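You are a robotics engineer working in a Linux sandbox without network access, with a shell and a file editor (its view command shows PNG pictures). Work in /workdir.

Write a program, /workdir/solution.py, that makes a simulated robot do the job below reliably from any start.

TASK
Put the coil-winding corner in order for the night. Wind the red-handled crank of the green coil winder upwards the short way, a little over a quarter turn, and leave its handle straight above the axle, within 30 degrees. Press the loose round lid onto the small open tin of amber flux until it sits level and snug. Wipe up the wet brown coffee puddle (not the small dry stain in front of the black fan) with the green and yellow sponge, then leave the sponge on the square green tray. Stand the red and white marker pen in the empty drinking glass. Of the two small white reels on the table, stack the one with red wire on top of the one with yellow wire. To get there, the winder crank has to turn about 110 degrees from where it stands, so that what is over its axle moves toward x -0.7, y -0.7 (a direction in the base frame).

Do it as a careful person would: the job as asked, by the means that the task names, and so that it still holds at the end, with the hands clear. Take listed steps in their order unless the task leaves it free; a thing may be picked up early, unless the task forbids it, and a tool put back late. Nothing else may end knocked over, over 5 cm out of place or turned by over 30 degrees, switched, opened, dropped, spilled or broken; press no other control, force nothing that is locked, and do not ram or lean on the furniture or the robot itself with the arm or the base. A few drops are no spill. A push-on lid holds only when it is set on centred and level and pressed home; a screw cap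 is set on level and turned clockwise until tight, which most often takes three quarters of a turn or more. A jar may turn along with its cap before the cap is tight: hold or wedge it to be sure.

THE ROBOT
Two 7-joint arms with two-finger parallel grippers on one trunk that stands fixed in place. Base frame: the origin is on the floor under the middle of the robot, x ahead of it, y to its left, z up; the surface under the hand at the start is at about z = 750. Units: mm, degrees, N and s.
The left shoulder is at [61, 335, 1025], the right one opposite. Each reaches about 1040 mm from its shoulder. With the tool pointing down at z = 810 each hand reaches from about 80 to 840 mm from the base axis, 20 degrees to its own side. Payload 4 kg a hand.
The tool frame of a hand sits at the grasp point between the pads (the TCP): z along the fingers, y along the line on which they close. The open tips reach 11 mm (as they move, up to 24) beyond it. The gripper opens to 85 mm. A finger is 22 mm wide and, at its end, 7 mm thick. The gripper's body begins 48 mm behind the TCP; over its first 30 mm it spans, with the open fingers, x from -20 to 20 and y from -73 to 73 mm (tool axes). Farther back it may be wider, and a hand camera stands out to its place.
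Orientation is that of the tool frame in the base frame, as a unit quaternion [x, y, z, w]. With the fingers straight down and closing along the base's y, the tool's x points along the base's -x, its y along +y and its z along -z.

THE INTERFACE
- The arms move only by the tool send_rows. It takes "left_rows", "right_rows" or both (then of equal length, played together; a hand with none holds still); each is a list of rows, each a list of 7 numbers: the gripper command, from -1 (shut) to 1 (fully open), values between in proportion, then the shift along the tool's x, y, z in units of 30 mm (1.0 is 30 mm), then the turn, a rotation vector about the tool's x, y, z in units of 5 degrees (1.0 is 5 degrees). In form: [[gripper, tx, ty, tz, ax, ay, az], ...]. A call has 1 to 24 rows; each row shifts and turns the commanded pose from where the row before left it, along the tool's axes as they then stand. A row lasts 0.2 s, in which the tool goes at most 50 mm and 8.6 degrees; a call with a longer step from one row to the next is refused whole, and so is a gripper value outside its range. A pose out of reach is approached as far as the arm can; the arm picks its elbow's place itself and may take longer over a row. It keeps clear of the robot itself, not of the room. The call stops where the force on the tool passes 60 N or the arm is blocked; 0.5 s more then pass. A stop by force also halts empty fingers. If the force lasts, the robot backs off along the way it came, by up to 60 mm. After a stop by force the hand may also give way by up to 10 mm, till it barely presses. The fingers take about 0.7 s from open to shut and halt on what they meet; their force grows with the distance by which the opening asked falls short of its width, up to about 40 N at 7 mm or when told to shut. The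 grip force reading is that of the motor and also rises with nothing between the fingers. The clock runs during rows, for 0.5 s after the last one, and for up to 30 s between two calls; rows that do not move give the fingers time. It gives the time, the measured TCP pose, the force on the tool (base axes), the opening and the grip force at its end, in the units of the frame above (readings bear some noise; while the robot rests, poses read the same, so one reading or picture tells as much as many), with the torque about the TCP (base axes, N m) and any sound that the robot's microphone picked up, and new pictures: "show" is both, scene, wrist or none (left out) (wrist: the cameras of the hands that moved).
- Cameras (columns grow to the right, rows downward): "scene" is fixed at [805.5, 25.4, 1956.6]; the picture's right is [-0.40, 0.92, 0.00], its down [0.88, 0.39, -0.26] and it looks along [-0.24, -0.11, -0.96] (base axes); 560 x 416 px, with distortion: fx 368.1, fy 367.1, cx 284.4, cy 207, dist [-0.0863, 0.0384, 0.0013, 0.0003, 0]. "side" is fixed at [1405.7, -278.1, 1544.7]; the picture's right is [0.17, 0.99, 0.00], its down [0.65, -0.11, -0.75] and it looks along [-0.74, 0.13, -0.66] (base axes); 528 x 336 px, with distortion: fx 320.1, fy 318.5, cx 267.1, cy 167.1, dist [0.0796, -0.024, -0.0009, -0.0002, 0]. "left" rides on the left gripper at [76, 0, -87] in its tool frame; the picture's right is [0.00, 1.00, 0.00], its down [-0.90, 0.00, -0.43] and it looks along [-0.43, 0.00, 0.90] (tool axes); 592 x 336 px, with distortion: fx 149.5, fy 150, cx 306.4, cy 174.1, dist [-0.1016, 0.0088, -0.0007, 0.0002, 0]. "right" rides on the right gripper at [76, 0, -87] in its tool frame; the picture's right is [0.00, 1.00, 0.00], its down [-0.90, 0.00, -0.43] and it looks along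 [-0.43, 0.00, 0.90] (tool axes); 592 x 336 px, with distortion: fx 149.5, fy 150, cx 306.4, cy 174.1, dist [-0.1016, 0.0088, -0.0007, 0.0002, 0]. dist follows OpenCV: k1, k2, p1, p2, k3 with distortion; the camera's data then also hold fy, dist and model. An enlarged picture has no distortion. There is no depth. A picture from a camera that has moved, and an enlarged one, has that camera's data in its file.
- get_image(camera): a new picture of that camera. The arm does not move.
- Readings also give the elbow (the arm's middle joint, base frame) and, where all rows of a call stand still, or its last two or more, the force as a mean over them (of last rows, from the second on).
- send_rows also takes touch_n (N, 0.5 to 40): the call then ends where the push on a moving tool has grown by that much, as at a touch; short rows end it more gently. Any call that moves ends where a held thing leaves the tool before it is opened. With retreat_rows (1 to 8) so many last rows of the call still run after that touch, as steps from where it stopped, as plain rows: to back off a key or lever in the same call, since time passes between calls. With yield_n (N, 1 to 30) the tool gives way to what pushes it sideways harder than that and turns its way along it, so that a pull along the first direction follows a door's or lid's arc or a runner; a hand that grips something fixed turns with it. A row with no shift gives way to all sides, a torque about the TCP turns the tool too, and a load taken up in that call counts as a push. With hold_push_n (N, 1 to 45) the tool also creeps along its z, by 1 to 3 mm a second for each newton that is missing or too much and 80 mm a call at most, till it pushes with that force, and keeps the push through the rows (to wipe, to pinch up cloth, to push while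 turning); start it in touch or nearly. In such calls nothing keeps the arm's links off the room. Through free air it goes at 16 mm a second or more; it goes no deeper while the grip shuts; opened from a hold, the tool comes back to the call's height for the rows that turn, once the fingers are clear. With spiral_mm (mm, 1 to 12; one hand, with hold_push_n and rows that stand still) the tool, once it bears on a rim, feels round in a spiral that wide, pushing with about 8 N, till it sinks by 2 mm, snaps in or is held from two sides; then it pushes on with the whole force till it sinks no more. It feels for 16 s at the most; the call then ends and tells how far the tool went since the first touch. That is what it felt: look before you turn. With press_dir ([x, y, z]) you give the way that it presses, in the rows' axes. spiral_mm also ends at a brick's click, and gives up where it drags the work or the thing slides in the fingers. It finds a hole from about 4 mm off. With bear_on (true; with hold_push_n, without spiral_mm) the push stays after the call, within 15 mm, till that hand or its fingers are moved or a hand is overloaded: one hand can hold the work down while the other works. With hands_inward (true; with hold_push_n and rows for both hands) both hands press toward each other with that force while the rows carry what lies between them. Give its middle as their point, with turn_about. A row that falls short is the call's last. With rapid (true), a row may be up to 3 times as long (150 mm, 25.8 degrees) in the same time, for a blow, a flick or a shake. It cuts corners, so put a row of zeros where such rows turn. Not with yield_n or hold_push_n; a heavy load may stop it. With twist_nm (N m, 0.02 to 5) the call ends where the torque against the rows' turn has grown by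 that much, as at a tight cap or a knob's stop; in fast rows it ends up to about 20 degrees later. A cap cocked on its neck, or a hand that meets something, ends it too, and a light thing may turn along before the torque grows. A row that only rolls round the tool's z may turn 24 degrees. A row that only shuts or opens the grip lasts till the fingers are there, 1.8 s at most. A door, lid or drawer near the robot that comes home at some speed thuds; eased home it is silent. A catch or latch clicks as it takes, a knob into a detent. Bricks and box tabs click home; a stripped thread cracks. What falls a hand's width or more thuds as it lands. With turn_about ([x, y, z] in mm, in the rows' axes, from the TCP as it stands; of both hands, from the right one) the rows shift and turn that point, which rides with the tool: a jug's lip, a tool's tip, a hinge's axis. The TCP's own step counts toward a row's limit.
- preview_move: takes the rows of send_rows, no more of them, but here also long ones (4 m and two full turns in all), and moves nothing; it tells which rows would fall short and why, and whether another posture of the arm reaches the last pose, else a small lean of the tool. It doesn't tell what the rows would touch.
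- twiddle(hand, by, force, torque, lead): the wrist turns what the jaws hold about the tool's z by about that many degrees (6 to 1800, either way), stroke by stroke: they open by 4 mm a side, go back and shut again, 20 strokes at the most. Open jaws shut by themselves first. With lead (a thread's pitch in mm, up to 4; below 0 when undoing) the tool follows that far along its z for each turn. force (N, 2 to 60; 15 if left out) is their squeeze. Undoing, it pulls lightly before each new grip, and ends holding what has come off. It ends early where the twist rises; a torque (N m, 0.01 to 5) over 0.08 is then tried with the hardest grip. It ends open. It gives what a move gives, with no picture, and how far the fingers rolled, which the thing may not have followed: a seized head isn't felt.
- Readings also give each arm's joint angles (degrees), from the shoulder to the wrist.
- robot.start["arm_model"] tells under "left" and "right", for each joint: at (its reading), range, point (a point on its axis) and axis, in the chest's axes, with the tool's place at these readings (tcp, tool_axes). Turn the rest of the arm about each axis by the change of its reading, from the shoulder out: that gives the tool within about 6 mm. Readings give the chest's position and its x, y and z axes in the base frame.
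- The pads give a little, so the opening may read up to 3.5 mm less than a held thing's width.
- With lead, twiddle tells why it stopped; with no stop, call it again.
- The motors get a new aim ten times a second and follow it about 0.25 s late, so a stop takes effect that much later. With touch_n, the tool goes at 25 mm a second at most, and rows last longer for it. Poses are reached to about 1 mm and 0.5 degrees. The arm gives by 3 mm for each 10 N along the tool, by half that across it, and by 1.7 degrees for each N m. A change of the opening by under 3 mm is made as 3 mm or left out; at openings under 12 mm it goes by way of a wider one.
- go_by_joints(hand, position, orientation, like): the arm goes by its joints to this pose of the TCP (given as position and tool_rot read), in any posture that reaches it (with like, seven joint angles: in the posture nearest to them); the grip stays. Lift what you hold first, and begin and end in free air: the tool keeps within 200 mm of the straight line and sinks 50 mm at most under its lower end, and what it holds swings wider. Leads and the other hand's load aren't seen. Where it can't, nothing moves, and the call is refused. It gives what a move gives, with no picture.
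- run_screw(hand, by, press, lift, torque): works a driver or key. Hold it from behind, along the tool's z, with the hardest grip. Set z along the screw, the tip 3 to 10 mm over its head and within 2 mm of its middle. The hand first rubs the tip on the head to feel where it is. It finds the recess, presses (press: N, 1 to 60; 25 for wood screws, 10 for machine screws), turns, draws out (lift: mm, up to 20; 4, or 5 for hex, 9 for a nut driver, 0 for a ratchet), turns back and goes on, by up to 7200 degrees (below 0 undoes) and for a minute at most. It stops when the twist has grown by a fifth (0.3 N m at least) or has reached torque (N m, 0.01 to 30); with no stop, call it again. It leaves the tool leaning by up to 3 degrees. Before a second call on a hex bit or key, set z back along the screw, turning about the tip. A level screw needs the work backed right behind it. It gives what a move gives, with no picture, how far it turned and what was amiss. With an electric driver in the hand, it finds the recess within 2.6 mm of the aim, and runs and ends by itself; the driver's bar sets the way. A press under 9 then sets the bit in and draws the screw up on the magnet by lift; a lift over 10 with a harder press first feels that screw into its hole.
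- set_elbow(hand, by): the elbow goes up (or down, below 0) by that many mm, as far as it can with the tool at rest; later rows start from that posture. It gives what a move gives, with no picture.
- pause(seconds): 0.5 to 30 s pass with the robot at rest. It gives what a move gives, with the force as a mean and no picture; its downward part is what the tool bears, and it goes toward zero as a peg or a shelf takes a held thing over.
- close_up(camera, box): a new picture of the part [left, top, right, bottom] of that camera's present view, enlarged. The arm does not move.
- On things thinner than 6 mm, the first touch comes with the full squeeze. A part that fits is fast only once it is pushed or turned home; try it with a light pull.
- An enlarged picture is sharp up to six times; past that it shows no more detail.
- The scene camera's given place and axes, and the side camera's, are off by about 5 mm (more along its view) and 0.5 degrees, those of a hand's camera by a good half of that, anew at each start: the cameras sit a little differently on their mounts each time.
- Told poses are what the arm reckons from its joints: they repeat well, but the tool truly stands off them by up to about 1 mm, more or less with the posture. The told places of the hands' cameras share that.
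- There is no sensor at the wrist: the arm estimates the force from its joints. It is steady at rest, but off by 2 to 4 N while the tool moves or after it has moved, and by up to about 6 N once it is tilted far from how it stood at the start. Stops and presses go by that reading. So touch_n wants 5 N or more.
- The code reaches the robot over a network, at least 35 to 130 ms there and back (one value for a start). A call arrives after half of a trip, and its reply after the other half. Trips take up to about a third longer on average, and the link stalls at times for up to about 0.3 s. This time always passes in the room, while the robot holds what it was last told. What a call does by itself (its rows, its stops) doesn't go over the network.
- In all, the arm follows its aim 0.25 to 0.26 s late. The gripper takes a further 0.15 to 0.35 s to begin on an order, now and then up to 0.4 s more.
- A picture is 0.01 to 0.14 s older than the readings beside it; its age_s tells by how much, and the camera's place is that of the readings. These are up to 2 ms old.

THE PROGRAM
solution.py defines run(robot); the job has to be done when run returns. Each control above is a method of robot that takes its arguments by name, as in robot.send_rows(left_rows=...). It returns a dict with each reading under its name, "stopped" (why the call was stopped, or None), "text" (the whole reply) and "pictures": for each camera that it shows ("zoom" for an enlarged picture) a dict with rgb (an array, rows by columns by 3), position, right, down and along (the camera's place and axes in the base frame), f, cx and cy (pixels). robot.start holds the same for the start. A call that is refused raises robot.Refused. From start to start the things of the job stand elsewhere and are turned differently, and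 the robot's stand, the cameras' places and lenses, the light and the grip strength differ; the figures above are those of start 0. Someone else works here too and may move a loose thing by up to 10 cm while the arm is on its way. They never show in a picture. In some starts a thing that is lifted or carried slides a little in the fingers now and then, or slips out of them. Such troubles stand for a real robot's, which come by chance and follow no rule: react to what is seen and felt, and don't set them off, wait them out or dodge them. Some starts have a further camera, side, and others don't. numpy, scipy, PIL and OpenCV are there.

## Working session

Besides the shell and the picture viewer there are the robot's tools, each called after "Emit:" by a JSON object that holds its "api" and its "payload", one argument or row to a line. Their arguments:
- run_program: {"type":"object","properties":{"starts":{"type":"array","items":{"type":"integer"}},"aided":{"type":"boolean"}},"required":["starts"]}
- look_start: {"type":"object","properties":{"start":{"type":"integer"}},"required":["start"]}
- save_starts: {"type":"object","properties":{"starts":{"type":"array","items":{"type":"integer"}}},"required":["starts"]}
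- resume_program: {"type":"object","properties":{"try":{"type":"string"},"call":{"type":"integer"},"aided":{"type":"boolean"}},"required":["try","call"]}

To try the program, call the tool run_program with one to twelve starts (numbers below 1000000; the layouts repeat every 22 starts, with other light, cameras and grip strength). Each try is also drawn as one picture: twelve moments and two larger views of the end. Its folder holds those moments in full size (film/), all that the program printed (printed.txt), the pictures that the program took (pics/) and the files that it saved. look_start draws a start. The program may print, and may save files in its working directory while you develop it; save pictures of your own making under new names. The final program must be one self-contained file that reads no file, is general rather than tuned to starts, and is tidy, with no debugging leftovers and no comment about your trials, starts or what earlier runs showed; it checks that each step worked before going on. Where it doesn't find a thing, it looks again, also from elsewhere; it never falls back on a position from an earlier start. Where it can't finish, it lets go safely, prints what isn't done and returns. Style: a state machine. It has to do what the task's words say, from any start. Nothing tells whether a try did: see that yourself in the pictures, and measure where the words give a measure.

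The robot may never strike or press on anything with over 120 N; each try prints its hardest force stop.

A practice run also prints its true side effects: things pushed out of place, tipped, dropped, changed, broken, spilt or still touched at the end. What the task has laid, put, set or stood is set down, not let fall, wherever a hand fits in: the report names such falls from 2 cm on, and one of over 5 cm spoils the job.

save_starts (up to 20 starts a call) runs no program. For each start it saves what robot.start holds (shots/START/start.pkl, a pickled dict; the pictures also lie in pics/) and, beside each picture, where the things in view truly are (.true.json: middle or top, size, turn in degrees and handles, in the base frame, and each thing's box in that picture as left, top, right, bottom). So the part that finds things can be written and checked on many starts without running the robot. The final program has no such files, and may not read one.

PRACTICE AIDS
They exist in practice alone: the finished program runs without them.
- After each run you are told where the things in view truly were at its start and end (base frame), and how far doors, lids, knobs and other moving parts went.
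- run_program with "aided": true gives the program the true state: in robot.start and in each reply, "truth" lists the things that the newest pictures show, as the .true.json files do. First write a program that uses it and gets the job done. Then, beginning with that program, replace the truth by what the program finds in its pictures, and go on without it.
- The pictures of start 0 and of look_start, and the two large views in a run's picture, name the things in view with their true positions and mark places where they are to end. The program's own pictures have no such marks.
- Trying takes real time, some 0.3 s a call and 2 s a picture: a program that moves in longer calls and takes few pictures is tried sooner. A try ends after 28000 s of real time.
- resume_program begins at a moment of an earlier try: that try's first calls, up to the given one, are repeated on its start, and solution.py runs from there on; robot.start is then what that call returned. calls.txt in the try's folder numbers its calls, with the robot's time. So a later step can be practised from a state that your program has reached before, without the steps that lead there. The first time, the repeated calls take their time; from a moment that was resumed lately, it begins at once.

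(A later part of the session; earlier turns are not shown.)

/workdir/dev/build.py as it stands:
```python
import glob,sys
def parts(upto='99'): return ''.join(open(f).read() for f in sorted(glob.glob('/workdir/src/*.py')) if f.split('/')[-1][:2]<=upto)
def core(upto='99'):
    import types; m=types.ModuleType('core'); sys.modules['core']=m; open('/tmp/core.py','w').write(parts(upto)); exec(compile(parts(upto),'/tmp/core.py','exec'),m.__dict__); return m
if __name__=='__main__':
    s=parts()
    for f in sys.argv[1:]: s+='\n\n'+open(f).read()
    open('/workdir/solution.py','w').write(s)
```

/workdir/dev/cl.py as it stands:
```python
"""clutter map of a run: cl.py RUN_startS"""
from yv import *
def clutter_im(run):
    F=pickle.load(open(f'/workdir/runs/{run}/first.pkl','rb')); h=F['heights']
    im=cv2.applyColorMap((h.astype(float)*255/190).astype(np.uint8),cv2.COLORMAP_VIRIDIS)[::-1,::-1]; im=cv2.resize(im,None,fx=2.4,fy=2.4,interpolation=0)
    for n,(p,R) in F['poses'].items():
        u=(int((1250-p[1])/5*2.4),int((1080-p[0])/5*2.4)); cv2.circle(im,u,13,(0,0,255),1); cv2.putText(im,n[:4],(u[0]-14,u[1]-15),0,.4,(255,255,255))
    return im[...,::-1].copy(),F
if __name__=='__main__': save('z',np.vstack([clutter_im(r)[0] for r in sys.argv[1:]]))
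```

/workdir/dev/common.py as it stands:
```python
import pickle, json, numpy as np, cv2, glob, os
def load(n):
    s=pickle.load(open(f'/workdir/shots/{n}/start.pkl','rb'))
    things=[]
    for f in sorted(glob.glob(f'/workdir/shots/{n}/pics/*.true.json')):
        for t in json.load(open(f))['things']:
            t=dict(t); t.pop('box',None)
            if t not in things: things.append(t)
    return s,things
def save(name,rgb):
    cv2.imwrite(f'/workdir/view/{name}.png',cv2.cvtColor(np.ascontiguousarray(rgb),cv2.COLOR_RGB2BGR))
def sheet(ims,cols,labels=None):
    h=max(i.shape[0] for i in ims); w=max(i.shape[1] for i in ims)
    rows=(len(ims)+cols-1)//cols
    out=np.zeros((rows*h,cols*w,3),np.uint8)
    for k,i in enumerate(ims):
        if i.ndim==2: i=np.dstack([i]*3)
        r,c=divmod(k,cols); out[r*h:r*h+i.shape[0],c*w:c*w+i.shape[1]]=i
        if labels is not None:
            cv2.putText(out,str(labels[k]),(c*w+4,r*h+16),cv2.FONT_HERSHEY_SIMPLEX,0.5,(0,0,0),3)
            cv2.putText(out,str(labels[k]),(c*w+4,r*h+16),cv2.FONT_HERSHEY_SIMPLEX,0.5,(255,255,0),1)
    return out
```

Emit:
{"api": "run_program", "payload": {
  "starts": [0,1,2,6,9,14,17,20],
  "aided": true
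}}

```text
start 0: the program ran to its end; ended at 343 s after 260 calls; force stops 0; side effects: none; picture: runs/018_start0/film.png
truly, at the start (base frame, mm): winder crank middle [525.0, 261.0, 839.0], turned to 70.0 degrees (shut 0.0, open 360.0); flux tin middle [451.0, -140.0, 761.0], turned -33.0 degrees; sponge middle [601.0, 54.0, 766.0]; pin tray middle [676.0, -225.0, 760.0], turned -116.0 degrees; marker pen middle [890.0, -480.0, 759.0], turned 2.0 degrees; rinsing glass middle [758.0, -380.0, 796.0], turned 26.0 degrees; wire reel middle [310.0, 38.0, 768.0], turned -20.0 degrees; wire reel middle [397.0, 218.0, 768.0], turned 58.0 degrees; counter reset button middle [505.0, 265.0, 876.0], slid to -0.0 (shut 0.0, open 2.0); copper wire spool middle [638.0, 296.0, 812.0], turned to 0.0 degrees (shut 0.0, open 360.0); fan rotor middle [733.0, 111.0, 842.0], turned to 0.0 degrees (shut 0.0, open 360.0); flux tin lid middle [537.0, -169.0, 754.0], turned -45.0 degrees; fume fan switch middle [698.0, 76.0, 780.0], turned to 8.0 degrees (shut 8.0, open -8.0); fume fan middle [725.0, 103.0, 829.0], turned -45.0 degrees
truly, at the end (base frame, mm): winder crank middle [514.0, 250.0, 862.0], turned to 180.0 degrees (shut 0.0, open 360.0); flux tin middle [453.0, -140.0, 761.0], turned -34.0 degrees; sponge middle [676.0, -222.0, 768.0]; pin tray middle [675.0, -224.0, 760.0], turned -116.0 degrees; marker pen middle [756.0, -382.0, 829.0], turned 56.0 degrees; rinsing glass middle [758.0, -380.0, 796.0], turned 26.0 degrees; wire reel middle [398.0, 219.0, 804.0], turned 37.0 degrees; wire reel middle [397.0, 218.0, 768.0], turned 58.0 degrees; counter reset button middle [505.0, 265.0, 876.0], slid to -0.0 (shut 0.0, open 2.0); alcohol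 dispenser middle [580.0, 467.0, 793.0], turned -45.0 degrees; copper wire spool middle [638.0, 296.0, 812.0], turned to 25.8 degrees (shut 0.0, open 360.0); fume fan plug middle [720.0, 465.0, 795.0], turned -45.0 degrees
truly, parts that move: winder crank turns from 0 (shut) to 360 (open) degrees: 70 at the start, 69.6 to 180 on the way, 180 at the end; counter reset button slides from 0 (shut) to 2 (open) mm: -0 at the start, -0 to -0 on the way, -0 at the end; copper wire spool turns from 0 (shut) to 360 (open) degrees: 0 at the start, 0 to 25.8 on the way, 25.8 at the end; fan rotor turns from 0 (shut) to 360 (open) degrees: 0 at the start, 0 to 0 on the way, 0 at the end; fume fan switch turns from 8 (shut) to -8 (open) degrees: 8 at the start, 8 to 8 on the way, 8 at the end; soldering station heater switch turns from 8 (shut) to -8 (open) degrees: 8 at the start, 8 to 8 on the way, 8 at the end; heat dial turns from -120 (shut) to 120 (open) degrees: -60 at the start, -60 to -60 on the way, -60 at the end; volts dial turns from -120 (shut) to 120 (open) degrees: 0 at the start, 0 to 0 on the way, 0 at the end
WIPE: the sponge was dropped for the test
TAKE_PEN: the pen was dropped for the test

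start 1: the program ran to its end; ended at 382 s after 278 calls; force stops 0; side effects: sponge tipped; sponge on the floor; sponge was dropped, not set down; picture: runs/018_start1/film.png
truly, at the start (base frame, mm): winder crank middle [490.0, 297.0, 839.0], turned to 70.0 degrees (shut 0.0, open 360.0); flux tin middle [461.0, -63.0, 761.0], turned -138.0 degrees; sponge middle [533.0, 34.0, 766.0]; pin tray middle [652.0, -179.0, 760.0], turned -2.0 degrees; marker pen middle [844.0, -389.0, 759.0], turned -3.0 degrees; rinsing glass middle [769.0, -252.0, 796.0], turned 132.0 degrees; wire reel middle [485.0, 188.0, 768.0], turned 30.0 degrees; wire reel middle [422.0, 424.0, 768.0], turned -100.0 degrees; counter reset button middle [470.0, 301.0, 876.0], slid to -0.0 (shut 0.0, open 2.0); copper wire spool middle [602.0, 331.0, 812.0], turned to 0.0 degrees (shut 0.0, open 360.0); fan rotor middle [697.0, 146.0, 842.0], turned to 0.0 degrees (shut 0.0, open 360.0); flux tin lid middle [502.0, -134.0, 754.0], turned -45.0 degrees; alcohol dispenser middle [544.0, 502.0, 793.0], turned -45.0 degrees; fume fan cord middle [663.0, 348.0, 762.0]; fume fan middle [689.0, 138.0, 829.0], turned -45.0 degrees; fume fan switch middle [663.0, 112.0, 780.0], turned to 8.0 degrees (shut 8.0, open -8.0)
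truly, at the end (base frame, mm): winder crank middle [479.0, 286.0, 862.0], turned to 177.7 degrees (shut 0.0, open 360.0); flux tin middle [461.0, -64.0, 761.0], turned -138.0 degrees; sponge middle [141.0, -540.0, 16.0]; pin tray middle [652.0, -179.0, 760.0], turned -2.0 degrees; marker pen middle [767.0, -254.0, 829.0], turned 40.0 degrees; rinsing glass middle [769.0, -252.0, 796.0], turned 132.0 degrees; wire reel middle [423.0, 423.0, 804.0], turned 147.0 degrees; wire reel middle [422.0, 424.0, 768.0], turned -100.0 degrees; counter reset button middle [470.0, 301.0, 876.0], slid to -0.0 (shut 0.0, open 2.0); alcohol dispenser middle [544.0, 502.0, 793.0], turned -45.0 degrees; copper wire spool middle [602.0, 331.0, 812.0], turned to 24.6 degrees (shut 0.0, open 360.0); fume fan plug middle [685.0, 500.0, 795.0], turned -45.0 degrees; fume fan cord middle [663.0, 348.0, 762.0]; soldering station plug middle [750.0, 435.0, 795.0], turned -45.0 degrees
truly, parts that move: winder crank turns from 0 (shut) to 360 (open) degrees: 70 at the start, 69.5 to 177.7 on the way, 177.7 at the end; counter reset button slides from 0 (shut) to 2 (open) mm: -0 at the start, -0 to -0 on the way, -0 at the end; copper wire spool turns from 0 (shut) to 360 (open) degrees: 0 at the start, 0 to 24.6 on the way, 24.6 at the end; fan rotor turns from 0 (shut) to 360 (open) degrees: 0 at the start, 0 to 0 on the way, 0 at the end; fume fan switch turns from 8 (shut) to -8 (open) degrees: 8 at the start, 8 to 8 on the way, 8 at the end; soldering station heater switch turns from 8 (shut) to -8 (open) degrees: 8 at the start, 8 to 8 on the way, 8 at the end; heat dial turns from -120 (shut) to 120 (open) degrees: -60 at the start, -60 to -60 on the way, -60 at the end; volts dial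 turns from -120 (shut) to 120 (open) degrees: 0 at the start, 0 to 0 on the way, 0 at the end
TAKE_LID: the lid was dropped for the test
WIPE: the sponge was dropped for the test
STAND_PEN: the pen was dropped for the test

start 2: the program ran to its end; ended at 504 s after 358 calls; force stops 0; side effects: sponge was laid on the spill, not wiped over it; picture: runs/018_start2/film.png
truly, at the start (base frame, mm): winder crank middle [561.0, 296.0, 839.0], turned to 70.0 degrees (shut 0.0, open 360.0); flux tin middle [706.0, -292.0, 761.0], turned 162.0 degrees; sponge middle [587.0, 49.0, 766.0]; pin tray middle [730.0, -153.0, 760.0], turned -159.0 degrees; marker pen middle [885.0, -460.0, 759.0], turned 60.0 degrees; rinsing glass middle [878.0, -301.0, 796.0], turned -110.0 degrees; wire reel middle [395.0, 93.0, 768.0], turned -73.0 degrees; wire reel middle [496.0, 207.0, 768.0], turned 123.0 degrees; counter reset button middle [541.0, 301.0, 876.0], slid to -0.0 (shut 0.0, open 2.0); flux tin lid middle [573.0, -134.0, 754.0], turned -45.0 degrees; copper wire spool middle [673.0, 331.0, 812.0], turned to 0.0 degrees (shut 0.0, open 360.0); fan rotor middle [768.0, 146.0, 842.0], turned to 0.0 degrees (shut 0.0, open 360.0); fume fan switch middle [734.0, 112.0, 780.0], turned to 8.0 degrees (shut 8.0, open -8.0); fume fan middle [760.0, 138.0, 829.0], turned -45.0 degrees
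truly, at the end (base frame, mm): winder crank middle [549.0, 285.0, 862.0], turned to 180.5 degrees (shut 0.0, open 360.0); flux tin middle [708.0, -293.0, 761.0], turned 162.0 degrees; sponge middle [383.0, -4.0, 766.0]; pin tray middle [730.0, -153.0, 760.0], turned -159.0 degrees; marker pen middle [877.0, -301.0, 829.0], turned -66.0 degrees; rinsing glass middle [878.0, -301.0, 796.0], turned -110.0 degrees; wire reel middle [498.0, 207.0, 804.0], turned -25.0 degrees; wire reel middle [496.0, 207.0, 768.0], turned 123.0 degrees; counter reset button middle [541.0, 301.0, 876.0], slid to -0.0 (shut 0.0, open 2.0); alcohol dispenser middle [615.0, 502.0, 793.0], turned -45.0 degrees; copper wire spool middle [673.0, 331.0, 812.0], turned to 26.6 degrees (shut 0.0, open 360.0); fume fan plug middle [756.0, 500.0, 795.0], turned -45.0 degrees
truly, parts that move: winder crank turns from 0 (shut) to 360 (open) degrees: 70 at the start, 69.8 to 180.5 on the way, 180.5 at the end; counter reset button slides from 0 (shut) to 2 (open) mm: -0 at the start, -0 to -0 on the way, -0 at the end; copper wire spool turns from 0 (shut) to 360 (open) degrees: 0 at the start, 0 to 26.6 on the way, 26.6 at the end; fan rotor turns from 0 (shut) to 360 (open) degrees: 0 at the start, 0 to 0 on the way, 0 at the end; fume fan switch turns from 8 (shut) to -8 (open) degrees: 8 at the start, 8 to 8 on the way, 8 at the end; soldering station heater switch turns from 8 (shut) to -8 (open) degrees: 8 at the start, 8 to 8 on the way, 8 at the end; heat dial turns from -120 (shut) to 120 (open) degrees: -60 at the start, -60 to -60 on the way, -60 at the end; volts dial turns from -120 (shut) to 120 (open) degrees: 0 at the start, 0 to 0 on the way, 0 at the end
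WIPE: the sponge was dropped for the test
TAKE_SPONGE: no hand can get at the sponge
TAKE_SPONGE: no hand can get at the sponge
TAKE_SPONGE: no hand can get at the sponge
TAKE_SPONGE: no hand can get at the sponge
TAKE_SPONGE: no hand can get at the sponge
TAKE_SPONGE: no hand can get at the sponge
STACK_REEL: the red reel was dropped for the test
Not done: wipe up the coffee

start 6: the program ran to its end; ended at 332 s after 244 calls; force stops 0; side effects: none; picture: runs/018_start6/film.png
truly, at the start (base frame, mm): winder crank middle [525.0, 261.0, 839.0], turned to 70.0 degrees (shut 0.0, open 360.0); flux tin middle [590.0, -75.0, 761.0], turned 56.0 degrees; sponge middle [540.0, 10.0, 766.0]; pin tray middle [716.0, -192.0, 760.0], turned -148.0 degrees; marker pen middle [846.0, -365.0, 759.0], turned 55.0 degrees; rinsing glass middle [926.0, -397.0, 796.0], turned -127.0 degrees; wire reel middle [320.0, 26.0, 768.0], turned 42.0 degrees; wire reel middle [361.0, 122.0, 768.0], turned 145.0 degrees; counter reset button middle [505.0, 265.0, 876.0], slid to -0.0 (shut 0.0, open 2.0); flux tin lid middle [537.0, -169.0, 754.0], turned -45.0 degrees; copper wire spool middle [638.0, 296.0, 812.0], turned to 0.0 degrees (shut 0.0, open 360.0)
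truly, at the end (base frame, mm): winder crank middle [513.0, 249.0, 862.0], turned to 182.2 degrees (shut 0.0, open 360.0); flux tin middle [593.0, -74.0, 761.0], turned 58.0 degrees; sponge middle [715.0, -191.0, 768.0]; pin tray middle [715.0, -191.0, 760.0], turned -148.0 degrees; marker pen middle [928.0, -394.0, 829.0], turned -63.0 degrees; rinsing glass middle [926.0, -397.0, 796.0], turned -127.0 degrees; wire reel middle [361.0, 122.0, 804.0], turned 56.0 degrees; wire reel middle [361.0, 122.0, 768.0], turned 145.0 degrees; counter reset button middle [505.0, 265.0, 876.0], slid to -0.0 (shut 0.0, open 2.0); alcohol dispenser middle [580.0, 467.0, 793.0], turned -45.0 degrees; copper wire spool middle [638.0, 296.0, 812.0], turned to 28.0 degrees (shut 0.0, open 360.0); fume fan plug middle [720.0, 465.0, 795.0], turned -45.0 degrees
truly, parts that move: winder crank turns from 0 (shut) to 360 (open) degrees: 70 at the start, 69.9 to 182.2 on the way, 182.2 at the end; counter reset button slides from 0 (shut) to 2 (open) mm: -0 at the start, -0 to -0 on the way, -0 at the end; copper wire spool turns from 0 (shut) to 360 (open) degrees: 0 at the start, 0 to 28 on the way, 28 at the end; fan rotor turns from 0 (shut) to 360 (open) degrees: 0 at the start, 0 to 0 on the way, 0 at the end; fume fan switch turns from 8 (shut) to -8 (open) degrees: 8 at the start, 8 to 8 on the way, 8 at the end; soldering station heater switch turns from 8 (shut) to -8 (open) degrees: 8 at the start, 8 to 8 on the way, 8 at the end; heat dial turns from -120 (shut) to 120 (open) degrees: -60 at the start, -60 to -60 on the way, -60 at the end; soldering station power switch turns from 8 (shut) to -8 (open) degrees: 8 at the start, 8 to 8 on the way, 8 at the end
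STAND_PEN: the pen was dropped for the test

start 9: the program ran to its end; ended at 465 s after 338 calls; force stops 0; side effects: none; picture: runs/018_start9/film.png
truly, at the start (base frame, mm): winder crank middle [561.0, 226.0, 839.0], turned to 70.0 degrees (shut 0.0, open 360.0); flux tin middle [677.0, -120.0, 761.0], turned 125.0 degrees; sponge middle [605.0, -23.0, 766.0]; pin tray middle [729.0, -250.0, 760.0], turned 9.0 degrees; marker pen middle [853.0, -500.0, 759.0], turned -117.0 degrees; rinsing glass middle [936.0, -382.0, 796.0], turned -47.0 degrees; wire reel middle [484.0, 99.0, 768.0], turned -40.0 degrees; wire reel middle [324.0, 17.0, 768.0], turned -101.0 degrees; counter reset button middle [541.0, 230.0, 876.0], slid to -0.0 (shut 0.0, open 2.0); flux tin lid middle [573.0, -205.0, 754.0], turned -45.0 degrees; copper wire spool middle [673.0, 260.0, 812.0], turned to 0.0 degrees (shut 0.0, open 360.0); fan rotor middle [768.0, 75.0, 842.0], turned to 0.0 degrees (shut 0.0, open 360.0)
truly, at the end (base frame, mm): winder crank middle [549.0, 214.0, 862.0], turned to 181.5 degrees (shut 0.0, open 360.0); flux tin middle [680.0, -120.0, 761.0], turned 125.0 degrees; sponge middle [728.0, -250.0, 768.0]; pin tray middle [728.0, -250.0, 760.0], turned 9.0 degrees; marker pen middle [936.0, -382.0, 829.0], turned -67.0 degrees; rinsing glass middle [936.0, -382.0, 796.0], turned -47.0 degrees; wire reel middle [325.0, 18.0, 804.0], turned 1.0 degrees; wire reel middle [324.0, 17.0, 768.0], turned -101.0 degrees; counter reset button middle [541.0, 230.0, 876.0], slid to -0.0 (shut 0.0, open 2.0); alcohol dispenser middle [615.0, 431.0, 793.0], turned -45.0 degrees
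truly, parts that move: winder crank turns from 0 (shut) to 360 (open) degrees: 70 at the start, 69.8 to 181.5 on the way, 181.5 at the end; counter reset button slides from 0 (shut) to 2 (open) mm: -0 at the start, -0 to -0 on the way, -0 at the end; copper wire spool turns from 0 (shut) to 360 (open) degrees: 0 at the start, 0 to 25.4 on the way, 25.4 at the end; fan rotor turns from 0 (shut) to 360 (open) degrees: 0 at the start, 0 to 0 on the way, 0 at the end; fume fan switch turns from 8 (shut) to -8 (open) degrees: 8 at the start, 8 to 8 on the way, 8 at the end; soldering station heater switch turns from 8 (shut) to -8 (open) degrees: 8 at the start, 8 to 8 on the way, 8 at the end; heat dial turns from -120 (shut) to 120 (open) degrees: -60 at the start, -60 to -60 on the way, -60 at the end; volts dial turns from -120 (shut) to 120 (open) degrees: 0 at the start, 0 to 0 on the way, 0 at the end
SET_LID: the lid was dropped for the test
WIPE: the sponge was dropped for the test
STAND_PEN: the pen was dropped for the test
STACK_REEL: the red reel was dropped for the test

start 14: the program ran to its end; ended at 630 s after 491 calls; force stops 0; side effects: wire reel red tipped; sponge on the floor; sponge was dropped, not set down; picture: runs/018_start14/film.png
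truly, at the start (base frame, mm): winder crank middle [561.0, 296.0, 839.0], turned to 70.0 degrees (shut 0.0, open 360.0); flux tin middle [633.0, -32.0, 761.0], turned -133.0 degrees; sponge middle [587.0, 49.0, 766.0]; pin tray middle [715.0, -182.0, 760.0], turned -48.0 degrees; marker pen middle [882.0, -397.0, 759.0], turned 178.0 degrees; rinsing glass middle [915.0, -280.0, 796.0], turned 134.0 degrees; wire reel middle [663.0, 87.0, 768.0], turned -31.0 degrees; wire reel middle [498.0, 433.0, 768.0], turned -69.0 degrees; counter reset button middle [541.0, 301.0, 876.0], slid to -0.0 (shut 0.0, open 2.0); flux tin lid middle [573.0, -134.0, 754.0], turned -45.0 degrees; copper wire spool middle [673.0, 331.0, 812.0], turned to 0.0 degrees (shut 0.0, open 360.0); fan rotor middle [768.0, 146.0, 842.0], turned to 0.0 degrees (shut 0.0, open 360.0)
truly, at the end (base frame, mm): winder crank middle [549.0, 284.0, 862.0], turned to 183.4 degrees (shut 0.0, open 360.0); flux tin middle [634.0, -30.0, 761.0], turned -132.0 degrees; sponge middle [244.0, -346.0, 16.0]; pin tray middle [715.0, -182.0, 760.0], turned -48.0 degrees; marker pen middle [917.0, -280.0, 829.0], turned -8.0 degrees; rinsing glass middle [915.0, -280.0, 796.0], turned 134.0 degrees; wire reel middle [493.0, 442.0, 804.0], turned 112.0 degrees; wire reel middle [492.0, 443.0, 768.0], turned -64.0 degrees; counter reset button middle [541.0, 301.0, 876.0], slid to -0.0 (shut 0.0, open 2.0); alcohol dispenser middle [621.0, 506.0, 793.0], turned -45.0 degrees; copper wire spool middle [673.0, 331.0, 812.0], turned to 26.9 degrees (shut 0.0, open 360.0); fume fan plug middle [756.0, 500.0, 795.0], turned -45.0 degrees
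truly, parts that move: winder crank turns from 0 (shut) to 360 (open) degrees: 70 at the start, 70 to 183.4 on the way, 183.4 at the end; counter reset button slides from 0 (shut) to 2 (open) mm: -0 at the start, -0 to -0 on the way, -0 at the end; copper wire spool turns from 0 (shut) to 360 (open) degrees: 0 at the start, 0 to 26.9 on the way, 26.9 at the end; fan rotor turns from 0 (shut) to 360 (open) degrees: 0 at the start, 0 to 0 on the way, 0 at the end; fume fan switch turns from 8 (shut) to -8 (open) degrees: 8 at the start, 8 to 8 on the way, 8 at the end; soldering station heater switch turns from 8 (shut) to -8 (open) degrees: 8 at the start, 8 to 8 on the way, 8 at the end; heat dial turns from -120 (shut) to 120 (open) degrees: -60 at the start, -60 to -60 on the way, -60 at the end; volts dial turns from -120 (shut) to 120 (open) degrees: 0 at the start, 0 to 0 on the way, 0 at the end
TAKE_LID: the lid was dropped for the test
WIPE: the sponge was dropped for the test
FETCH_SPONGE: no hand can get at the sponge
TAKE_PEN: the pen was dropped for the test
STAND_PEN: the pen slipped out of the fingers
STACK_REEL: the red reel was dropped for the test
CONFIRM: the crank's handle is not to be seen
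TAKE_REEL: the fingers met something beside the red reel
TAKE_REEL: the fingers met something beside the red reel
TAKE_REEL: the fingers met something beside the red reel
TAKE_REEL: the fingers met something beside the red reel
TAKE_REEL: the fingers met something beside the red reel

start 17: the program ran to its end; ended at 494 s after 353 calls; force stops 0; side effects: sponge tipped; sponge on the floor; sponge was dropped, not set down; picture: runs/018_start17/film.png
truly, at the start (base frame, mm): winder crank middle [525.0, 261.0, 839.0], turned to 70.0 degrees (shut 0.0, open 360.0); flux tin middle [636.0, -127.0, 761.0], turned 106.0 degrees; sponge middle [552.0, 14.0, 766.0]; pin tray middle [662.0, -269.0, 760.0], turned 46.0 degrees; marker pen middle [799.0, -451.0, 759.0], turned -94.0 degrees; rinsing glass middle [893.0, -342.0, 796.0], turned 10.0 degrees; wire reel middle [285.0, 15.0, 768.0], turned -169.0 degrees; wire reel middle [428.0, 332.0, 768.0], turned -177.0 degrees; counter reset button middle [506.0, 265.0, 876.0], slid to -0.0 (shut 0.0, open 2.0); flux tin lid middle [537.0, -170.0, 754.0], turned -45.0 degrees; copper wire spool middle [638.0, 296.0, 812.0], turned to 0.0 degrees (shut 0.0, open 360.0); fan rotor middle [733.0, 110.0, 842.0], turned to 0.0 degrees (shut 0.0, open 360.0)
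truly, at the end (base frame, mm): winder crank middle [513.0, 249.0, 862.0], turned to 184.7 degrees (shut 0.0, open 360.0); flux tin middle [637.0, -127.0, 761.0], turned 106.0 degrees; sponge middle [380.0, -464.0, 33.0]; pin tray middle [662.0, -269.0, 760.0], turned 46.0 degrees; marker pen middle [893.0, -342.0, 829.0], turned 142.0 degrees; rinsing glass middle [893.0, -342.0, 796.0], turned 10.0 degrees; wire reel middle [428.0, 330.0, 804.0], turned 73.0 degrees; wire reel middle [427.0, 330.0, 768.0], turned -178.0 degrees; counter reset button middle [506.0, 265.0, 876.0], slid to -0.0 (shut 0.0, open 2.0); alcohol dispenser middle [580.0, 467.0, 793.0], turned -45.0 degrees; copper wire spool middle [638.0, 296.0, 812.0], turned to 28.2 degrees (shut 0.0, open 360.0); fume fan plug middle [721.0, 465.0, 795.0], turned -45.0 degrees
truly, parts that move: winder crank turns from 0 (shut) to 360 (open) degrees: 70 at the start, 69.9 to 184.7 on the way, 184.7 at the end; counter reset button slides from 0 (shut) to 2 (open) mm: -0 at the start, -0 to -0 on the way, -0 at the end; copper wire spool turns from 0 (shut) to 360 (open) degrees: 0 at the start, 0 to 28.2 on the way, 28.2 at the end; fan rotor turns from 0 (shut) to 360 (open) degrees: 0 at the start, 0 to 0 on the way, 0 at the end; fume fan switch turns from 8 (shut) to -8 (open) degrees: 8 at the start, 8 to 8 on the way, 8 at the end; soldering station heater switch turns from 8 (shut) to -8 (open) degrees: 8 at the start, 8 to 8 on the way, 8 at the end; heat dial turns from -120 (shut) to 120 (open) degrees: -60 at the start, -60 to -60 on the way, -60 at the end; volts dial turns from -120 (shut) to 120 (open) degrees: 0 at the start, 0 to 0 on the way, 0 at the end
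TAKE_LID: the lid was dropped for the test
LEAVE_SPONGE: the sponge was dropped for the test
FETCH_SPONGE: no hand can get at the sponge
FETCH_SPONGE: no hand can get at the sponge
STAND_PEN: the pen was dropped for the test
STACK_REEL: the red reel was dropped for the test

start 20: the program ran to its end; ended at 524 s after 442 calls; force stops 0; side effects: none; picture: runs/018_start20/film.png
truly, at the start (base frame, mm): winder crank middle [606.0, 263.0, 839.0], turned to 70.0 degrees (shut 0.0, open 360.0); flux tin middle [496.0, -34.0, 761.0], turned 172.0 degrees; sponge middle [516.0, 76.0, 766.0]; pin tray middle [390.0, -171.0, 760.0], turned 20.0 degrees; marker pen middle [394.0, -528.0, 759.0], turned -27.0 degrees; rinsing glass middle [363.0, -423.0, 796.0], turned -89.0 degrees; wire reel middle [514.0, 216.0, 768.0], turned -4.0 degrees; wire reel middle [449.0, 350.0, 768.0], turned -133.0 degrees; soldering station heater switch middle [603.0, -138.0, 829.0], turned to 8.0 degrees (shut 8.0, open -8.0); heat dial middle [605.0, -192.0, 834.0], turned to -60.0 degrees (shut -120.0, open 120.0); fan rotor middle [646.0, 10.0, 842.0], turned to 0.0 degrees (shut 0.0, open 360.0); counter reset button middle [595.0, 280.0, 876.0], slid to -0.0 (shut 0.0, open 2.0); soldering iron cord middle [511.0, -175.0, 757.0]; fume fan switch middle [598.0, 10.0, 780.0], turned to 8.0 degrees (shut 8.0, open -8.0); flux tin lid middle [310.0, -50.0, 754.0], turned -90.0 degrees; fume fan middle [635.0, 10.0, 829.0], turned -90.0 degrees
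truly, at the end (base frame, mm): winder crank middle [591.0, 263.0, 862.0], turned to 177.6 degrees (shut 0.0, open 360.0); flux tin middle [496.0, -35.0, 761.0], turned 172.0 degrees; sponge middle [294.0, 64.0, 766.0]; pin tray middle [390.0, -171.0, 760.0], turned 20.0 degrees; marker pen middle [363.0, -425.0, 829.0], turned 91.0 degrees; rinsing glass middle [363.0, -423.0, 796.0], turned -89.0 degrees; wire reel middle [449.0, 349.0, 804.0], turned -7.0 degrees; wire reel middle [449.0, 350.0, 768.0], turned -133.0 degrees; volts dial middle [556.0, -494.0, 805.0], turned to 0.0 degrees (shut -120.0, open 120.0); banana plug middle [548.0, -518.0, 770.0], turned -90.0 degrees; bench power supply middle [629.0, -490.0, 812.0], turned -90.0 degrees; power lead middle [568.0, -601.0, 786.0]; power lead middle [570.0, -612.0, 788.0]; counter reset button middle [595.0, 280.0, 876.0], slid to -0.0 (shut 0.0, open 2.0); arm switch middle [535.0, -678.0, 800.0], turned to 8.0 degrees (shut 8.0, open -8.0); driver power plug middle [603.0, -676.0, 817.0], turned -90.0 degrees
truly, parts that move: winder crank turns from 0 (shut) to 360 (open) degrees: 70 at the start, 69.9 to 177.6 on the way, 177.6 at the end; soldering station heater switch turns from 8 (shut) to -8 (open) degrees: 8 at the start, 8 to 8 on the way, 8 at the end; heat dial turns from -120 (shut) to 120 (open) degrees: -60 at the start, -60 to -60 on the way, -60 at the end; fan rotor turns from 0 (shut) to 360 (open) degrees: 0 at the start, 0 to 0 on the way, 0 at the end; counter reset button slides from 0 (shut) to 2 (open) mm: -0 at the start, -0 to -0 on the way, -0 at the end; fume fan switch turns from 8 (shut) to -8 (open) degrees: 8 at the start, 8 to 8 on the way, 8 at the end; soldering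 station power switch turns from 8 (shut) to -8 (open) degrees: 8 at the start, 8 to 8 on the way, 8 at the end; volts dial turns from -120 (shut) to 120 (open) degrees: 0 at the start, 0 to 0 on the way, 0 at the end
WIPE: the sponge was dropped for the test
TAKE_SPONGE: no hand can get at the sponge
TAKE_SPONGE: no hand can get at the sponge
TAKE_SPONGE: no hand can get at the sponge
TAKE_SPONGE: no hand can get at the sponge
TAKE_SPONGE: no hand can get at the sponge
TAKE_SPONGE: no hand can get at the sponge
FETCH_SPONGE: no hand can get at the sponge
FETCH_SPONGE: no hand can get at the sponge
FETCH_SPONGE: no hand can get at the sponge
FETCH_SPONGE: no hand can get at the sponge
FETCH_SPONGE: no hand can get at the sponge
FETCH_SPONGE: no hand can get at the sponge
FETCH_SPONGE: no hand can get at the sponge
Not done: wipe up the coffee
Not done: leave the sponge on the tray
```

```bash
cd /workdir; for d in runs/018*; do echo "== $d"; grep -E -A7 "DROP" $d/log.txt | grep -E "DROP|search|check|not still|BAD" | cut -c1-120 | sed 's/  */ /g' | tr '\n' '|'; echo; done
```

```text
== runs/018_start0
 DROP sponge from 27 at [496.0, -56.0, 808.0] home 248| 29 check sponge s w0.74 o0.61 c1.00 s1.00 e[1.4, -0.7, -0.0] | search sponge scene [502.0, -56.0, 750.0] 30| DROP pen from 11 at [889.0, -478.0, 770.0] home 162| 43 check pen s w0.88 o0.86 c0.93 s1.00 e[3.5, 3.9, 0.0] | search pen scene [892.0, -477.0, 750.0] 44|
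== runs/018_start1
 DROP lid from 24 at [501.0, -134.0, 779.0] home 82| 22 check lid s w0.88 o0.84 c0.97 s1.00 | search lid scene [500.0, -134.0, 750.0] 23| DROP sponge from -3 at [385.0, -18.0, 763.0] home 310| 36 check sponge s w0.69 o0.54 c1.00 s0.74 e[505.9, 345.4, 753.8] | search sponge scene [645.0, -192.0, 754.0] 37| DROP pen from 36 at [833.0, -388.0, 796.0] home 152| 41 check pen s w0.81 o0.76 c0.92 s1.00 e[-1.6, 1.5, 0.0] tilt18 | search pen scene [831.0, -389.0, 750.0] 42|
== runs/018_start14
 DROP lid from 12 at [572.0, -134.0, 767.0] home 118| 22 check lid s w0.90 o0.86 c0.98 s1.00 | search lid scene [574.0, -136.0, 750.0] 23| DROP sponge from -5 at [464.0, -4.0, 761.0] home 311| 37 check sponge s w0.75 o0.62 c1.00 s0.74 e[465.8, 154.8, 753.3] | search sponge scene [711.0, -188.0, 754.0] 38| DROP pen from 15 at [882.0, -397.0, 774.0] home 123| 43 check pen s w0.79 o0.73 c0.93 s1.00 e[5.0, -1.4, 0.0] tilt18 | search pen scene [886.0, -399.0, 750.0] 44| DROP red reel from 187 at [495.0, 339.0, 958.0] home 94| not still there: winder w0.63 o0.49 c0.90 s1.00| 62 check red reel s w0.75 o0.75 c0.74 s0.96 e[5.9, -13.7, 31.1] | search red reel scene [503.0, 420.0, 781.0] 63|
== runs/018_start17
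 DROP lid from 13 at [537.0, -171.0, 767.0] home 110| 21 check lid s w0.78 o0.67 c1.00 s1.00 | search lid scene [535.0, -172.0, 750.0] 22| DROP sponge from 46 at [517.0, -247.0, 819.0] home 149| 37 check sponge s w0.71 o0.57 c1.00 s0.57 e[294.5, 186.1, 733.4] | search sponge scene [671.0, -278.0, 751.0] 38| DROP pen from 106 at [876.0, -382.0, 919.0] home 45| 48 check pen s w0.84 o0.82 c0.89 s1.00 e[1.9, 0.2, -0.0] tilt162 | search pen scene [846.0, -452.0, 750.0] 49| DROP red reel from 146 at [435.0, 384.0, 914.0] home 53| 62 check red reel s w0.60 o0.75 c0.31 s0.72 e[10.3, -3.0, 29.8] | search red reel scene [436.0, 328.0, 780.0] 63|
== runs/018_start2
 DROP sponge from 34 at [382.0, -3.0, 803.0] home 381| 32 check sponge s w0.71 o0.56 c1.00 s0.73 e[340.2, -141.7, -0.5] | search sponge scene [723.0, -148.0, 750.0] 33| DROP red reel from 29 at [420.0, 102.0, 798.0] home 130| not still there: pen w0.90 o0.86 c1.00 s1.00| 58 check red reel s w0.80 o0.82 c0.77 s1.00 e[-1.9, -1.3, -0.0] | search red reel scene [417.0, 102.0, 750.0] 59|
== runs/018_start20
 DROP sponge from 14 at [294.0, 74.0, 802.0] home 263| 41 check sponge s w0.72 o0.58 c1.00 s0.75 e[87.9, -239.3, 3.6] | search sponge scene [384.0, -174.0, 754.0] 42|
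== runs/018_start6
 DROP pen from 21 at [841.0, -347.0, 791.0] home 98| 38 check pen s w0.86 o0.83 c0.94 s1.00 e[-2.2, 0.2, -0.0] | search pen scene [841.0, -354.0, 750.0] 39|
== runs/018_start9
 DROP lid from 44 at [594.0, -144.0, 799.0] home 85| 23 check lid s w0.82 o0.73 c1.00 s1.00 | search lid scene [594.0, -143.0, 750.0] 24| DROP sponge from -7 at [459.0, -85.0, 760.0] home 315| 36 check sponge s w0.77 o0.65 c1.00 s1.00 e[-1.2, -0.5, -0.0] | search sponge scene [442.0, -63.0, 750.0] 37| DROP pen from 115 at [862.0, -467.0, 879.0] home 113| 49 check pen s w0.76 o0.68 c0.93 s1.00 e[1.0, 2.5, -1.0] tilt72 | search pen scene [863.0, -465.0, 750.0] 50| DROP red reel from 63 at [325.0, 33.0, 831.0] home 17| 68 check red reel s w0.71 o0.71 c0.72 s0.55 e[-15.9, 10.5, 1.4] | search red reel scene [307.0, 27.0, 751.0] 69|
```

```bash
cd /workdir; sed -n '/DROP sponge/,$p' runs/018_start2/log.txt | head -24 | cut -c1-130; echo ....;  sed -n '/DROP sponge/,$p' runs/018_start20/log.txt | head -16 | cut -c1-130; echo ....; sed -n '/DROP red/,$p' runs/018_start14/log.txt | grep -v "wet\|survey missing \[\] doubts \[\]" | head -60 | cut -c1-130
```

```text
  DROP sponge from 34 at [382.0, -3.0, 803.0] home 381
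  >> WIPE: the sponge was dropped for the test
  32 check sponge s w0.71 o0.56 c1.00 s0.73 e[340.2, -141.7, -0.5] 
  search sponge scene [723.0, -148.0, 750.0] 33
  wet scene 555 
[176] survey missing [] doubts [] wet 555 redness [-0.12, 0.11]
[176] TAKE_SPONGE
  34 look sponge r w0.76 o0.65 c1.00 s0.72 e[346.3, -139.4, -1.0] 
  35 look tray r w0.85 o0.77 c0.99 s0.96 e[0.5, -0.8, 0.0] 
  >> TAKE_SPONGE: no hand can get at the sponge
  wet scene 563 
[197] survey missing [] doubts [] wet 563 redness [-0.12, 0.11]
[197] TAKE_SPONGE
  36 look sponge r w0.75 o0.62 c1.00 s0.72 e[341.3, -140.4, -0.9] 
  37 look tray r w0.85 o0.78 c1.00 s0.93 e[0.1, -0.9, 0.0] 
  >> TAKE_SPONGE: no hand can get at the sponge
  wet scene 553 
[216] survey missing [] doubts [] wet 553 redness [-0.12, 0.11]
[216] TAKE_SPONGE
  38 look sponge r w0.76 o0.65 c1.00 s0.68 e[338.8, -139.0, -1.0] 
  39 look tray r w0.84 o0.77 c0.97 s0.85 e[0.4, -0.6, 0.0] 
  >> TAKE_SPONGE: no hand can get at the sponge
  wet scene 560 
[234] survey missing [] doubts [] wet 560 redness [-0.12, 0.11]
....
  DROP sponge from 14 at [294.0, 74.0, 802.0] home 263
  >> WIPE: the sponge was dropped for the test
  41 check sponge s w0.72 o0.58 c1.00 s0.75 e[87.9, -239.3, 3.6] 
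  search sponge scene [384.0, -174.0, 754.0] 42
  wet scene 536 
[185] survey missing [] doubts [] wet 536 redness [-0.06, 0.0]
[185] TAKE_SPONGE
  43 look sponge r w0.71 o0.57 c1.00 s0.81 e[86.2, -244.6, -0.1] 
  44 look tray r w0.92 o0.88 c0.98 s0.85 e[0.3, -0.8, 0.0] 
  >> TAKE_SPONGE: no hand can get at the sponge
  wet scene 528 
[205] survey missing [] doubts [] wet 528 redness [-0.06, 0.0]
[205] TAKE_SPONGE
  45 look sponge r w0.81 o0.71 c1.00 s1.00 e[83.9, -244.6, -2.6] 
  46 look tray r w0.89 o0.86 c0.95 s0.90 e[-0.2, -1.2, -0.0] 
  >> TAKE_SPONGE: no hand can get at the sponge
....
  DROP red reel from 187 at [495.0, 339.0, 958.0] home 94
  >> STACK_REEL: the red reel was dropped for the test
  not still there: winder w0.63 o0.49 c0.90 s1.00
  62 check red reel s w0.75 o0.75 c0.74 s0.96 e[5.9, -13.7, 31.1] 
  search red reel scene [503.0, 420.0, 781.0] 63
  64 look winder l w0.61 o0.46 c0.91 s1.00 e[-0.2, -0.4] crank 2/-0 
  >> CONFIRM: the crank's handle is not to be seen
[413] TAKE_REEL
   ! 421.3 ['heard: thud'] 
  65 look yellow reel l w0.82 o0.79 c0.88 s0.88 e[0.4, 0.5, 0.0] 
  66 look red reel l w0.38 o0.35 c0.45 s0.95 e[8.7, 3.9, 29.5] BAD
  67 check red reel l w0.87 o0.91 c0.80 s1.00 e[0.7, 0.1, 0.0] tilt180 
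  search red reel left [558.0, 435.0, 750.0] 68
  69 look red reel l w0.71 o0.66 c0.81 s1.00 e[0.3, -0.4, 0.0] tilt180 
  redness [0.76, -0.51]
  70 look red reel l w0.88 o0.93 c0.78 s1.00 e[0.2, -0.5, 0.0] tilt180 
  71 look red reel l w0.83 o0.85 c0.80 s1.00 e[0.2, -0.2, 0.0] tilt180 
  grip red reel left p-0 r0 cost0.7 gap17
  >> TAKE_REEL: the fingers met something beside the red reel
[453] TAKE_REEL
  72 look yellow reel l w0.81 o0.80 c0.83 s0.78 e[0.0, 0.3, 0.0] 
  73 look red reel l w0.71 o0.65 c0.81 s1.00 e[0.3, -0.1, 0.0] tilt180 
  redness [1.05, -0.69]
  74 look red reel l w0.88 o0.93 c0.78 s1.00 e[0.2, -0.5, 0.0] tilt180 
  75 look red reel l w0.84 o0.86 c0.79 s1.00 e[0.2, -0.1, 0.0] tilt180 
  grip red reel left p-0 r0 cost0.7 gap17
  >> TAKE_REEL: the fingers met something beside the red reel
[486] TAKE_REEL
  76 look yellow reel l w0.81 o0.81 c0.82 s0.78 e[0.4, 0.1, 0.0] 
  77 look red reel l w0.72 o0.67 c0.82 s1.00 e[0.1, -0.5, 0.0] tilt180 
  redness [1.35, -0.87]
  78 look red reel l w0.88 o0.93 c0.79 s1.00 e[0.2, 0.0, 0.0] tilt180 
  79 look red reel l w0.84 o0.86 c0.79 s1.00 e[0.0, -0.2, 0.0] tilt180 
  grip red reel left p-0 r0 cost0.7 gap17
  >> TAKE_REEL: the fingers met something beside the red reel
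[518] TAKE_REEL
  80 look yellow reel l w0.81 o0.80 c0.82 s0.77 e[0.5, 0.1, 0.0] 
  81 look red reel l w0.80 o0.79 c0.81 s1.00 e[0.3, 0.0, 0.0] tilt180 
  redness [1.64, -1.04]
  82 look red reel l w0.88 o0.93 c0.79 s1.00 e[-0.1, -0.3, 0.0] tilt180 
  83 look red reel l w0.83 o0.84 c0.80 s1.00 e[0.1, -0.2, 0.0] tilt180 
  grip red reel left p-0 r0 cost0.7 gap17
  >> TAKE_REEL: the fingers met something beside the red reel
[551] TAKE_REEL
  84 look yellow reel l w0.81 o0.81 c0.82 s0.78 e[-0.0, 0.3, 0.0] 
  85 look red reel l w0.80 o0.79 c0.81 s1.00 e[0.1, -0.2, 0.0] tilt180 
  redness [1.94, -1.22]
  86 look red reel l w0.88 o0.93 c0.79 s1.00 e[0.1, -0.2, 0.0] tilt180 
  87 look red reel l w0.84 o0.86 c0.79 s1.00 e[0.3, -0.1, 0.0] tilt180 
  grip red reel left p-0 r0 cost0.7 gap17
  >> TAKE_REEL: the fingers met something beside the red reel
[582] TAKE_REEL
  88 look yellow reel l w0.81 o0.80 c0.83 s0.78 e[0.4, 0.3, 0.0] 
  89 look red reel l w0.80 o0.79 c0.81 s1.00 e[0.4, 0.1, 0.0] tilt180 
  redness [2.22, -1.39]
  90 look red reel l w0.88 o0.92 c0.79 s1.00 e[0.4, -0.5, 0.0] tilt180 
  91 look red reel l w0.83 o0.85 c0.80 s1.00 e[0.4, -0.3, 0.0] tilt180 
  grip red reel left p-0 r0 cost0.7 gap17
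  92 held red reel w0.70 o0.73 c0.63 s0.92  by [-1.6, 0.2, 0.8] 0deg e[-1.2, -0.1, 0.8] tilt179
  93 look yellow reel l w0.94 o0.98 c0.85 s1.00 e[-0.2, 0.2, 0.0] 
```

```bash
cd /workdir
cd dev; grep -h "look sponge" ../runs/018_start0/log.txt ../runs/016_start51/log.txt | tail -5; python3 yv.py 300 018_start2/32,34 018_start20/45 018_start14/62,64,70 016_start51/25 018_start0/39; cp ../view/z.png ../view/z1.png; python3 cl.py 018_start14; python3 - <<'EOF'
import cv2,numpy as np
a=cv2.imread('/workdir/view/z1.png'); b=cv2.imread('/workdir/view/z.png')[150:400,250:700]
b=np.pad(b,((0,0),(0,a.shape[1]-b.shape[1]),(0,0))); cv2.imwrite('/workdir/view/z.png',np.vstack([a,b]))
EOF
```

```text
  32 look sponge r w0.78 o0.68 c1.00 s1.00 e[0.7, -0.1, -0.0] 
  40 look sponge r w0.86 o0.79 c1.00 s0.77 e[1.1, 0.0, 0.9] 
  16 look sponge r w0.80 o0.69 c1.00 s1.00 e[0.9, 0.3, -0.0] 
  17 look sponge r w0.79 o0.69 c1.00 s1.00 e[0.4, -0.6, 0.0] 
  25 look sponge r w0.85 o0.77 c1.00 s0.77 e[0.5, 0.1, -0.6] 
```

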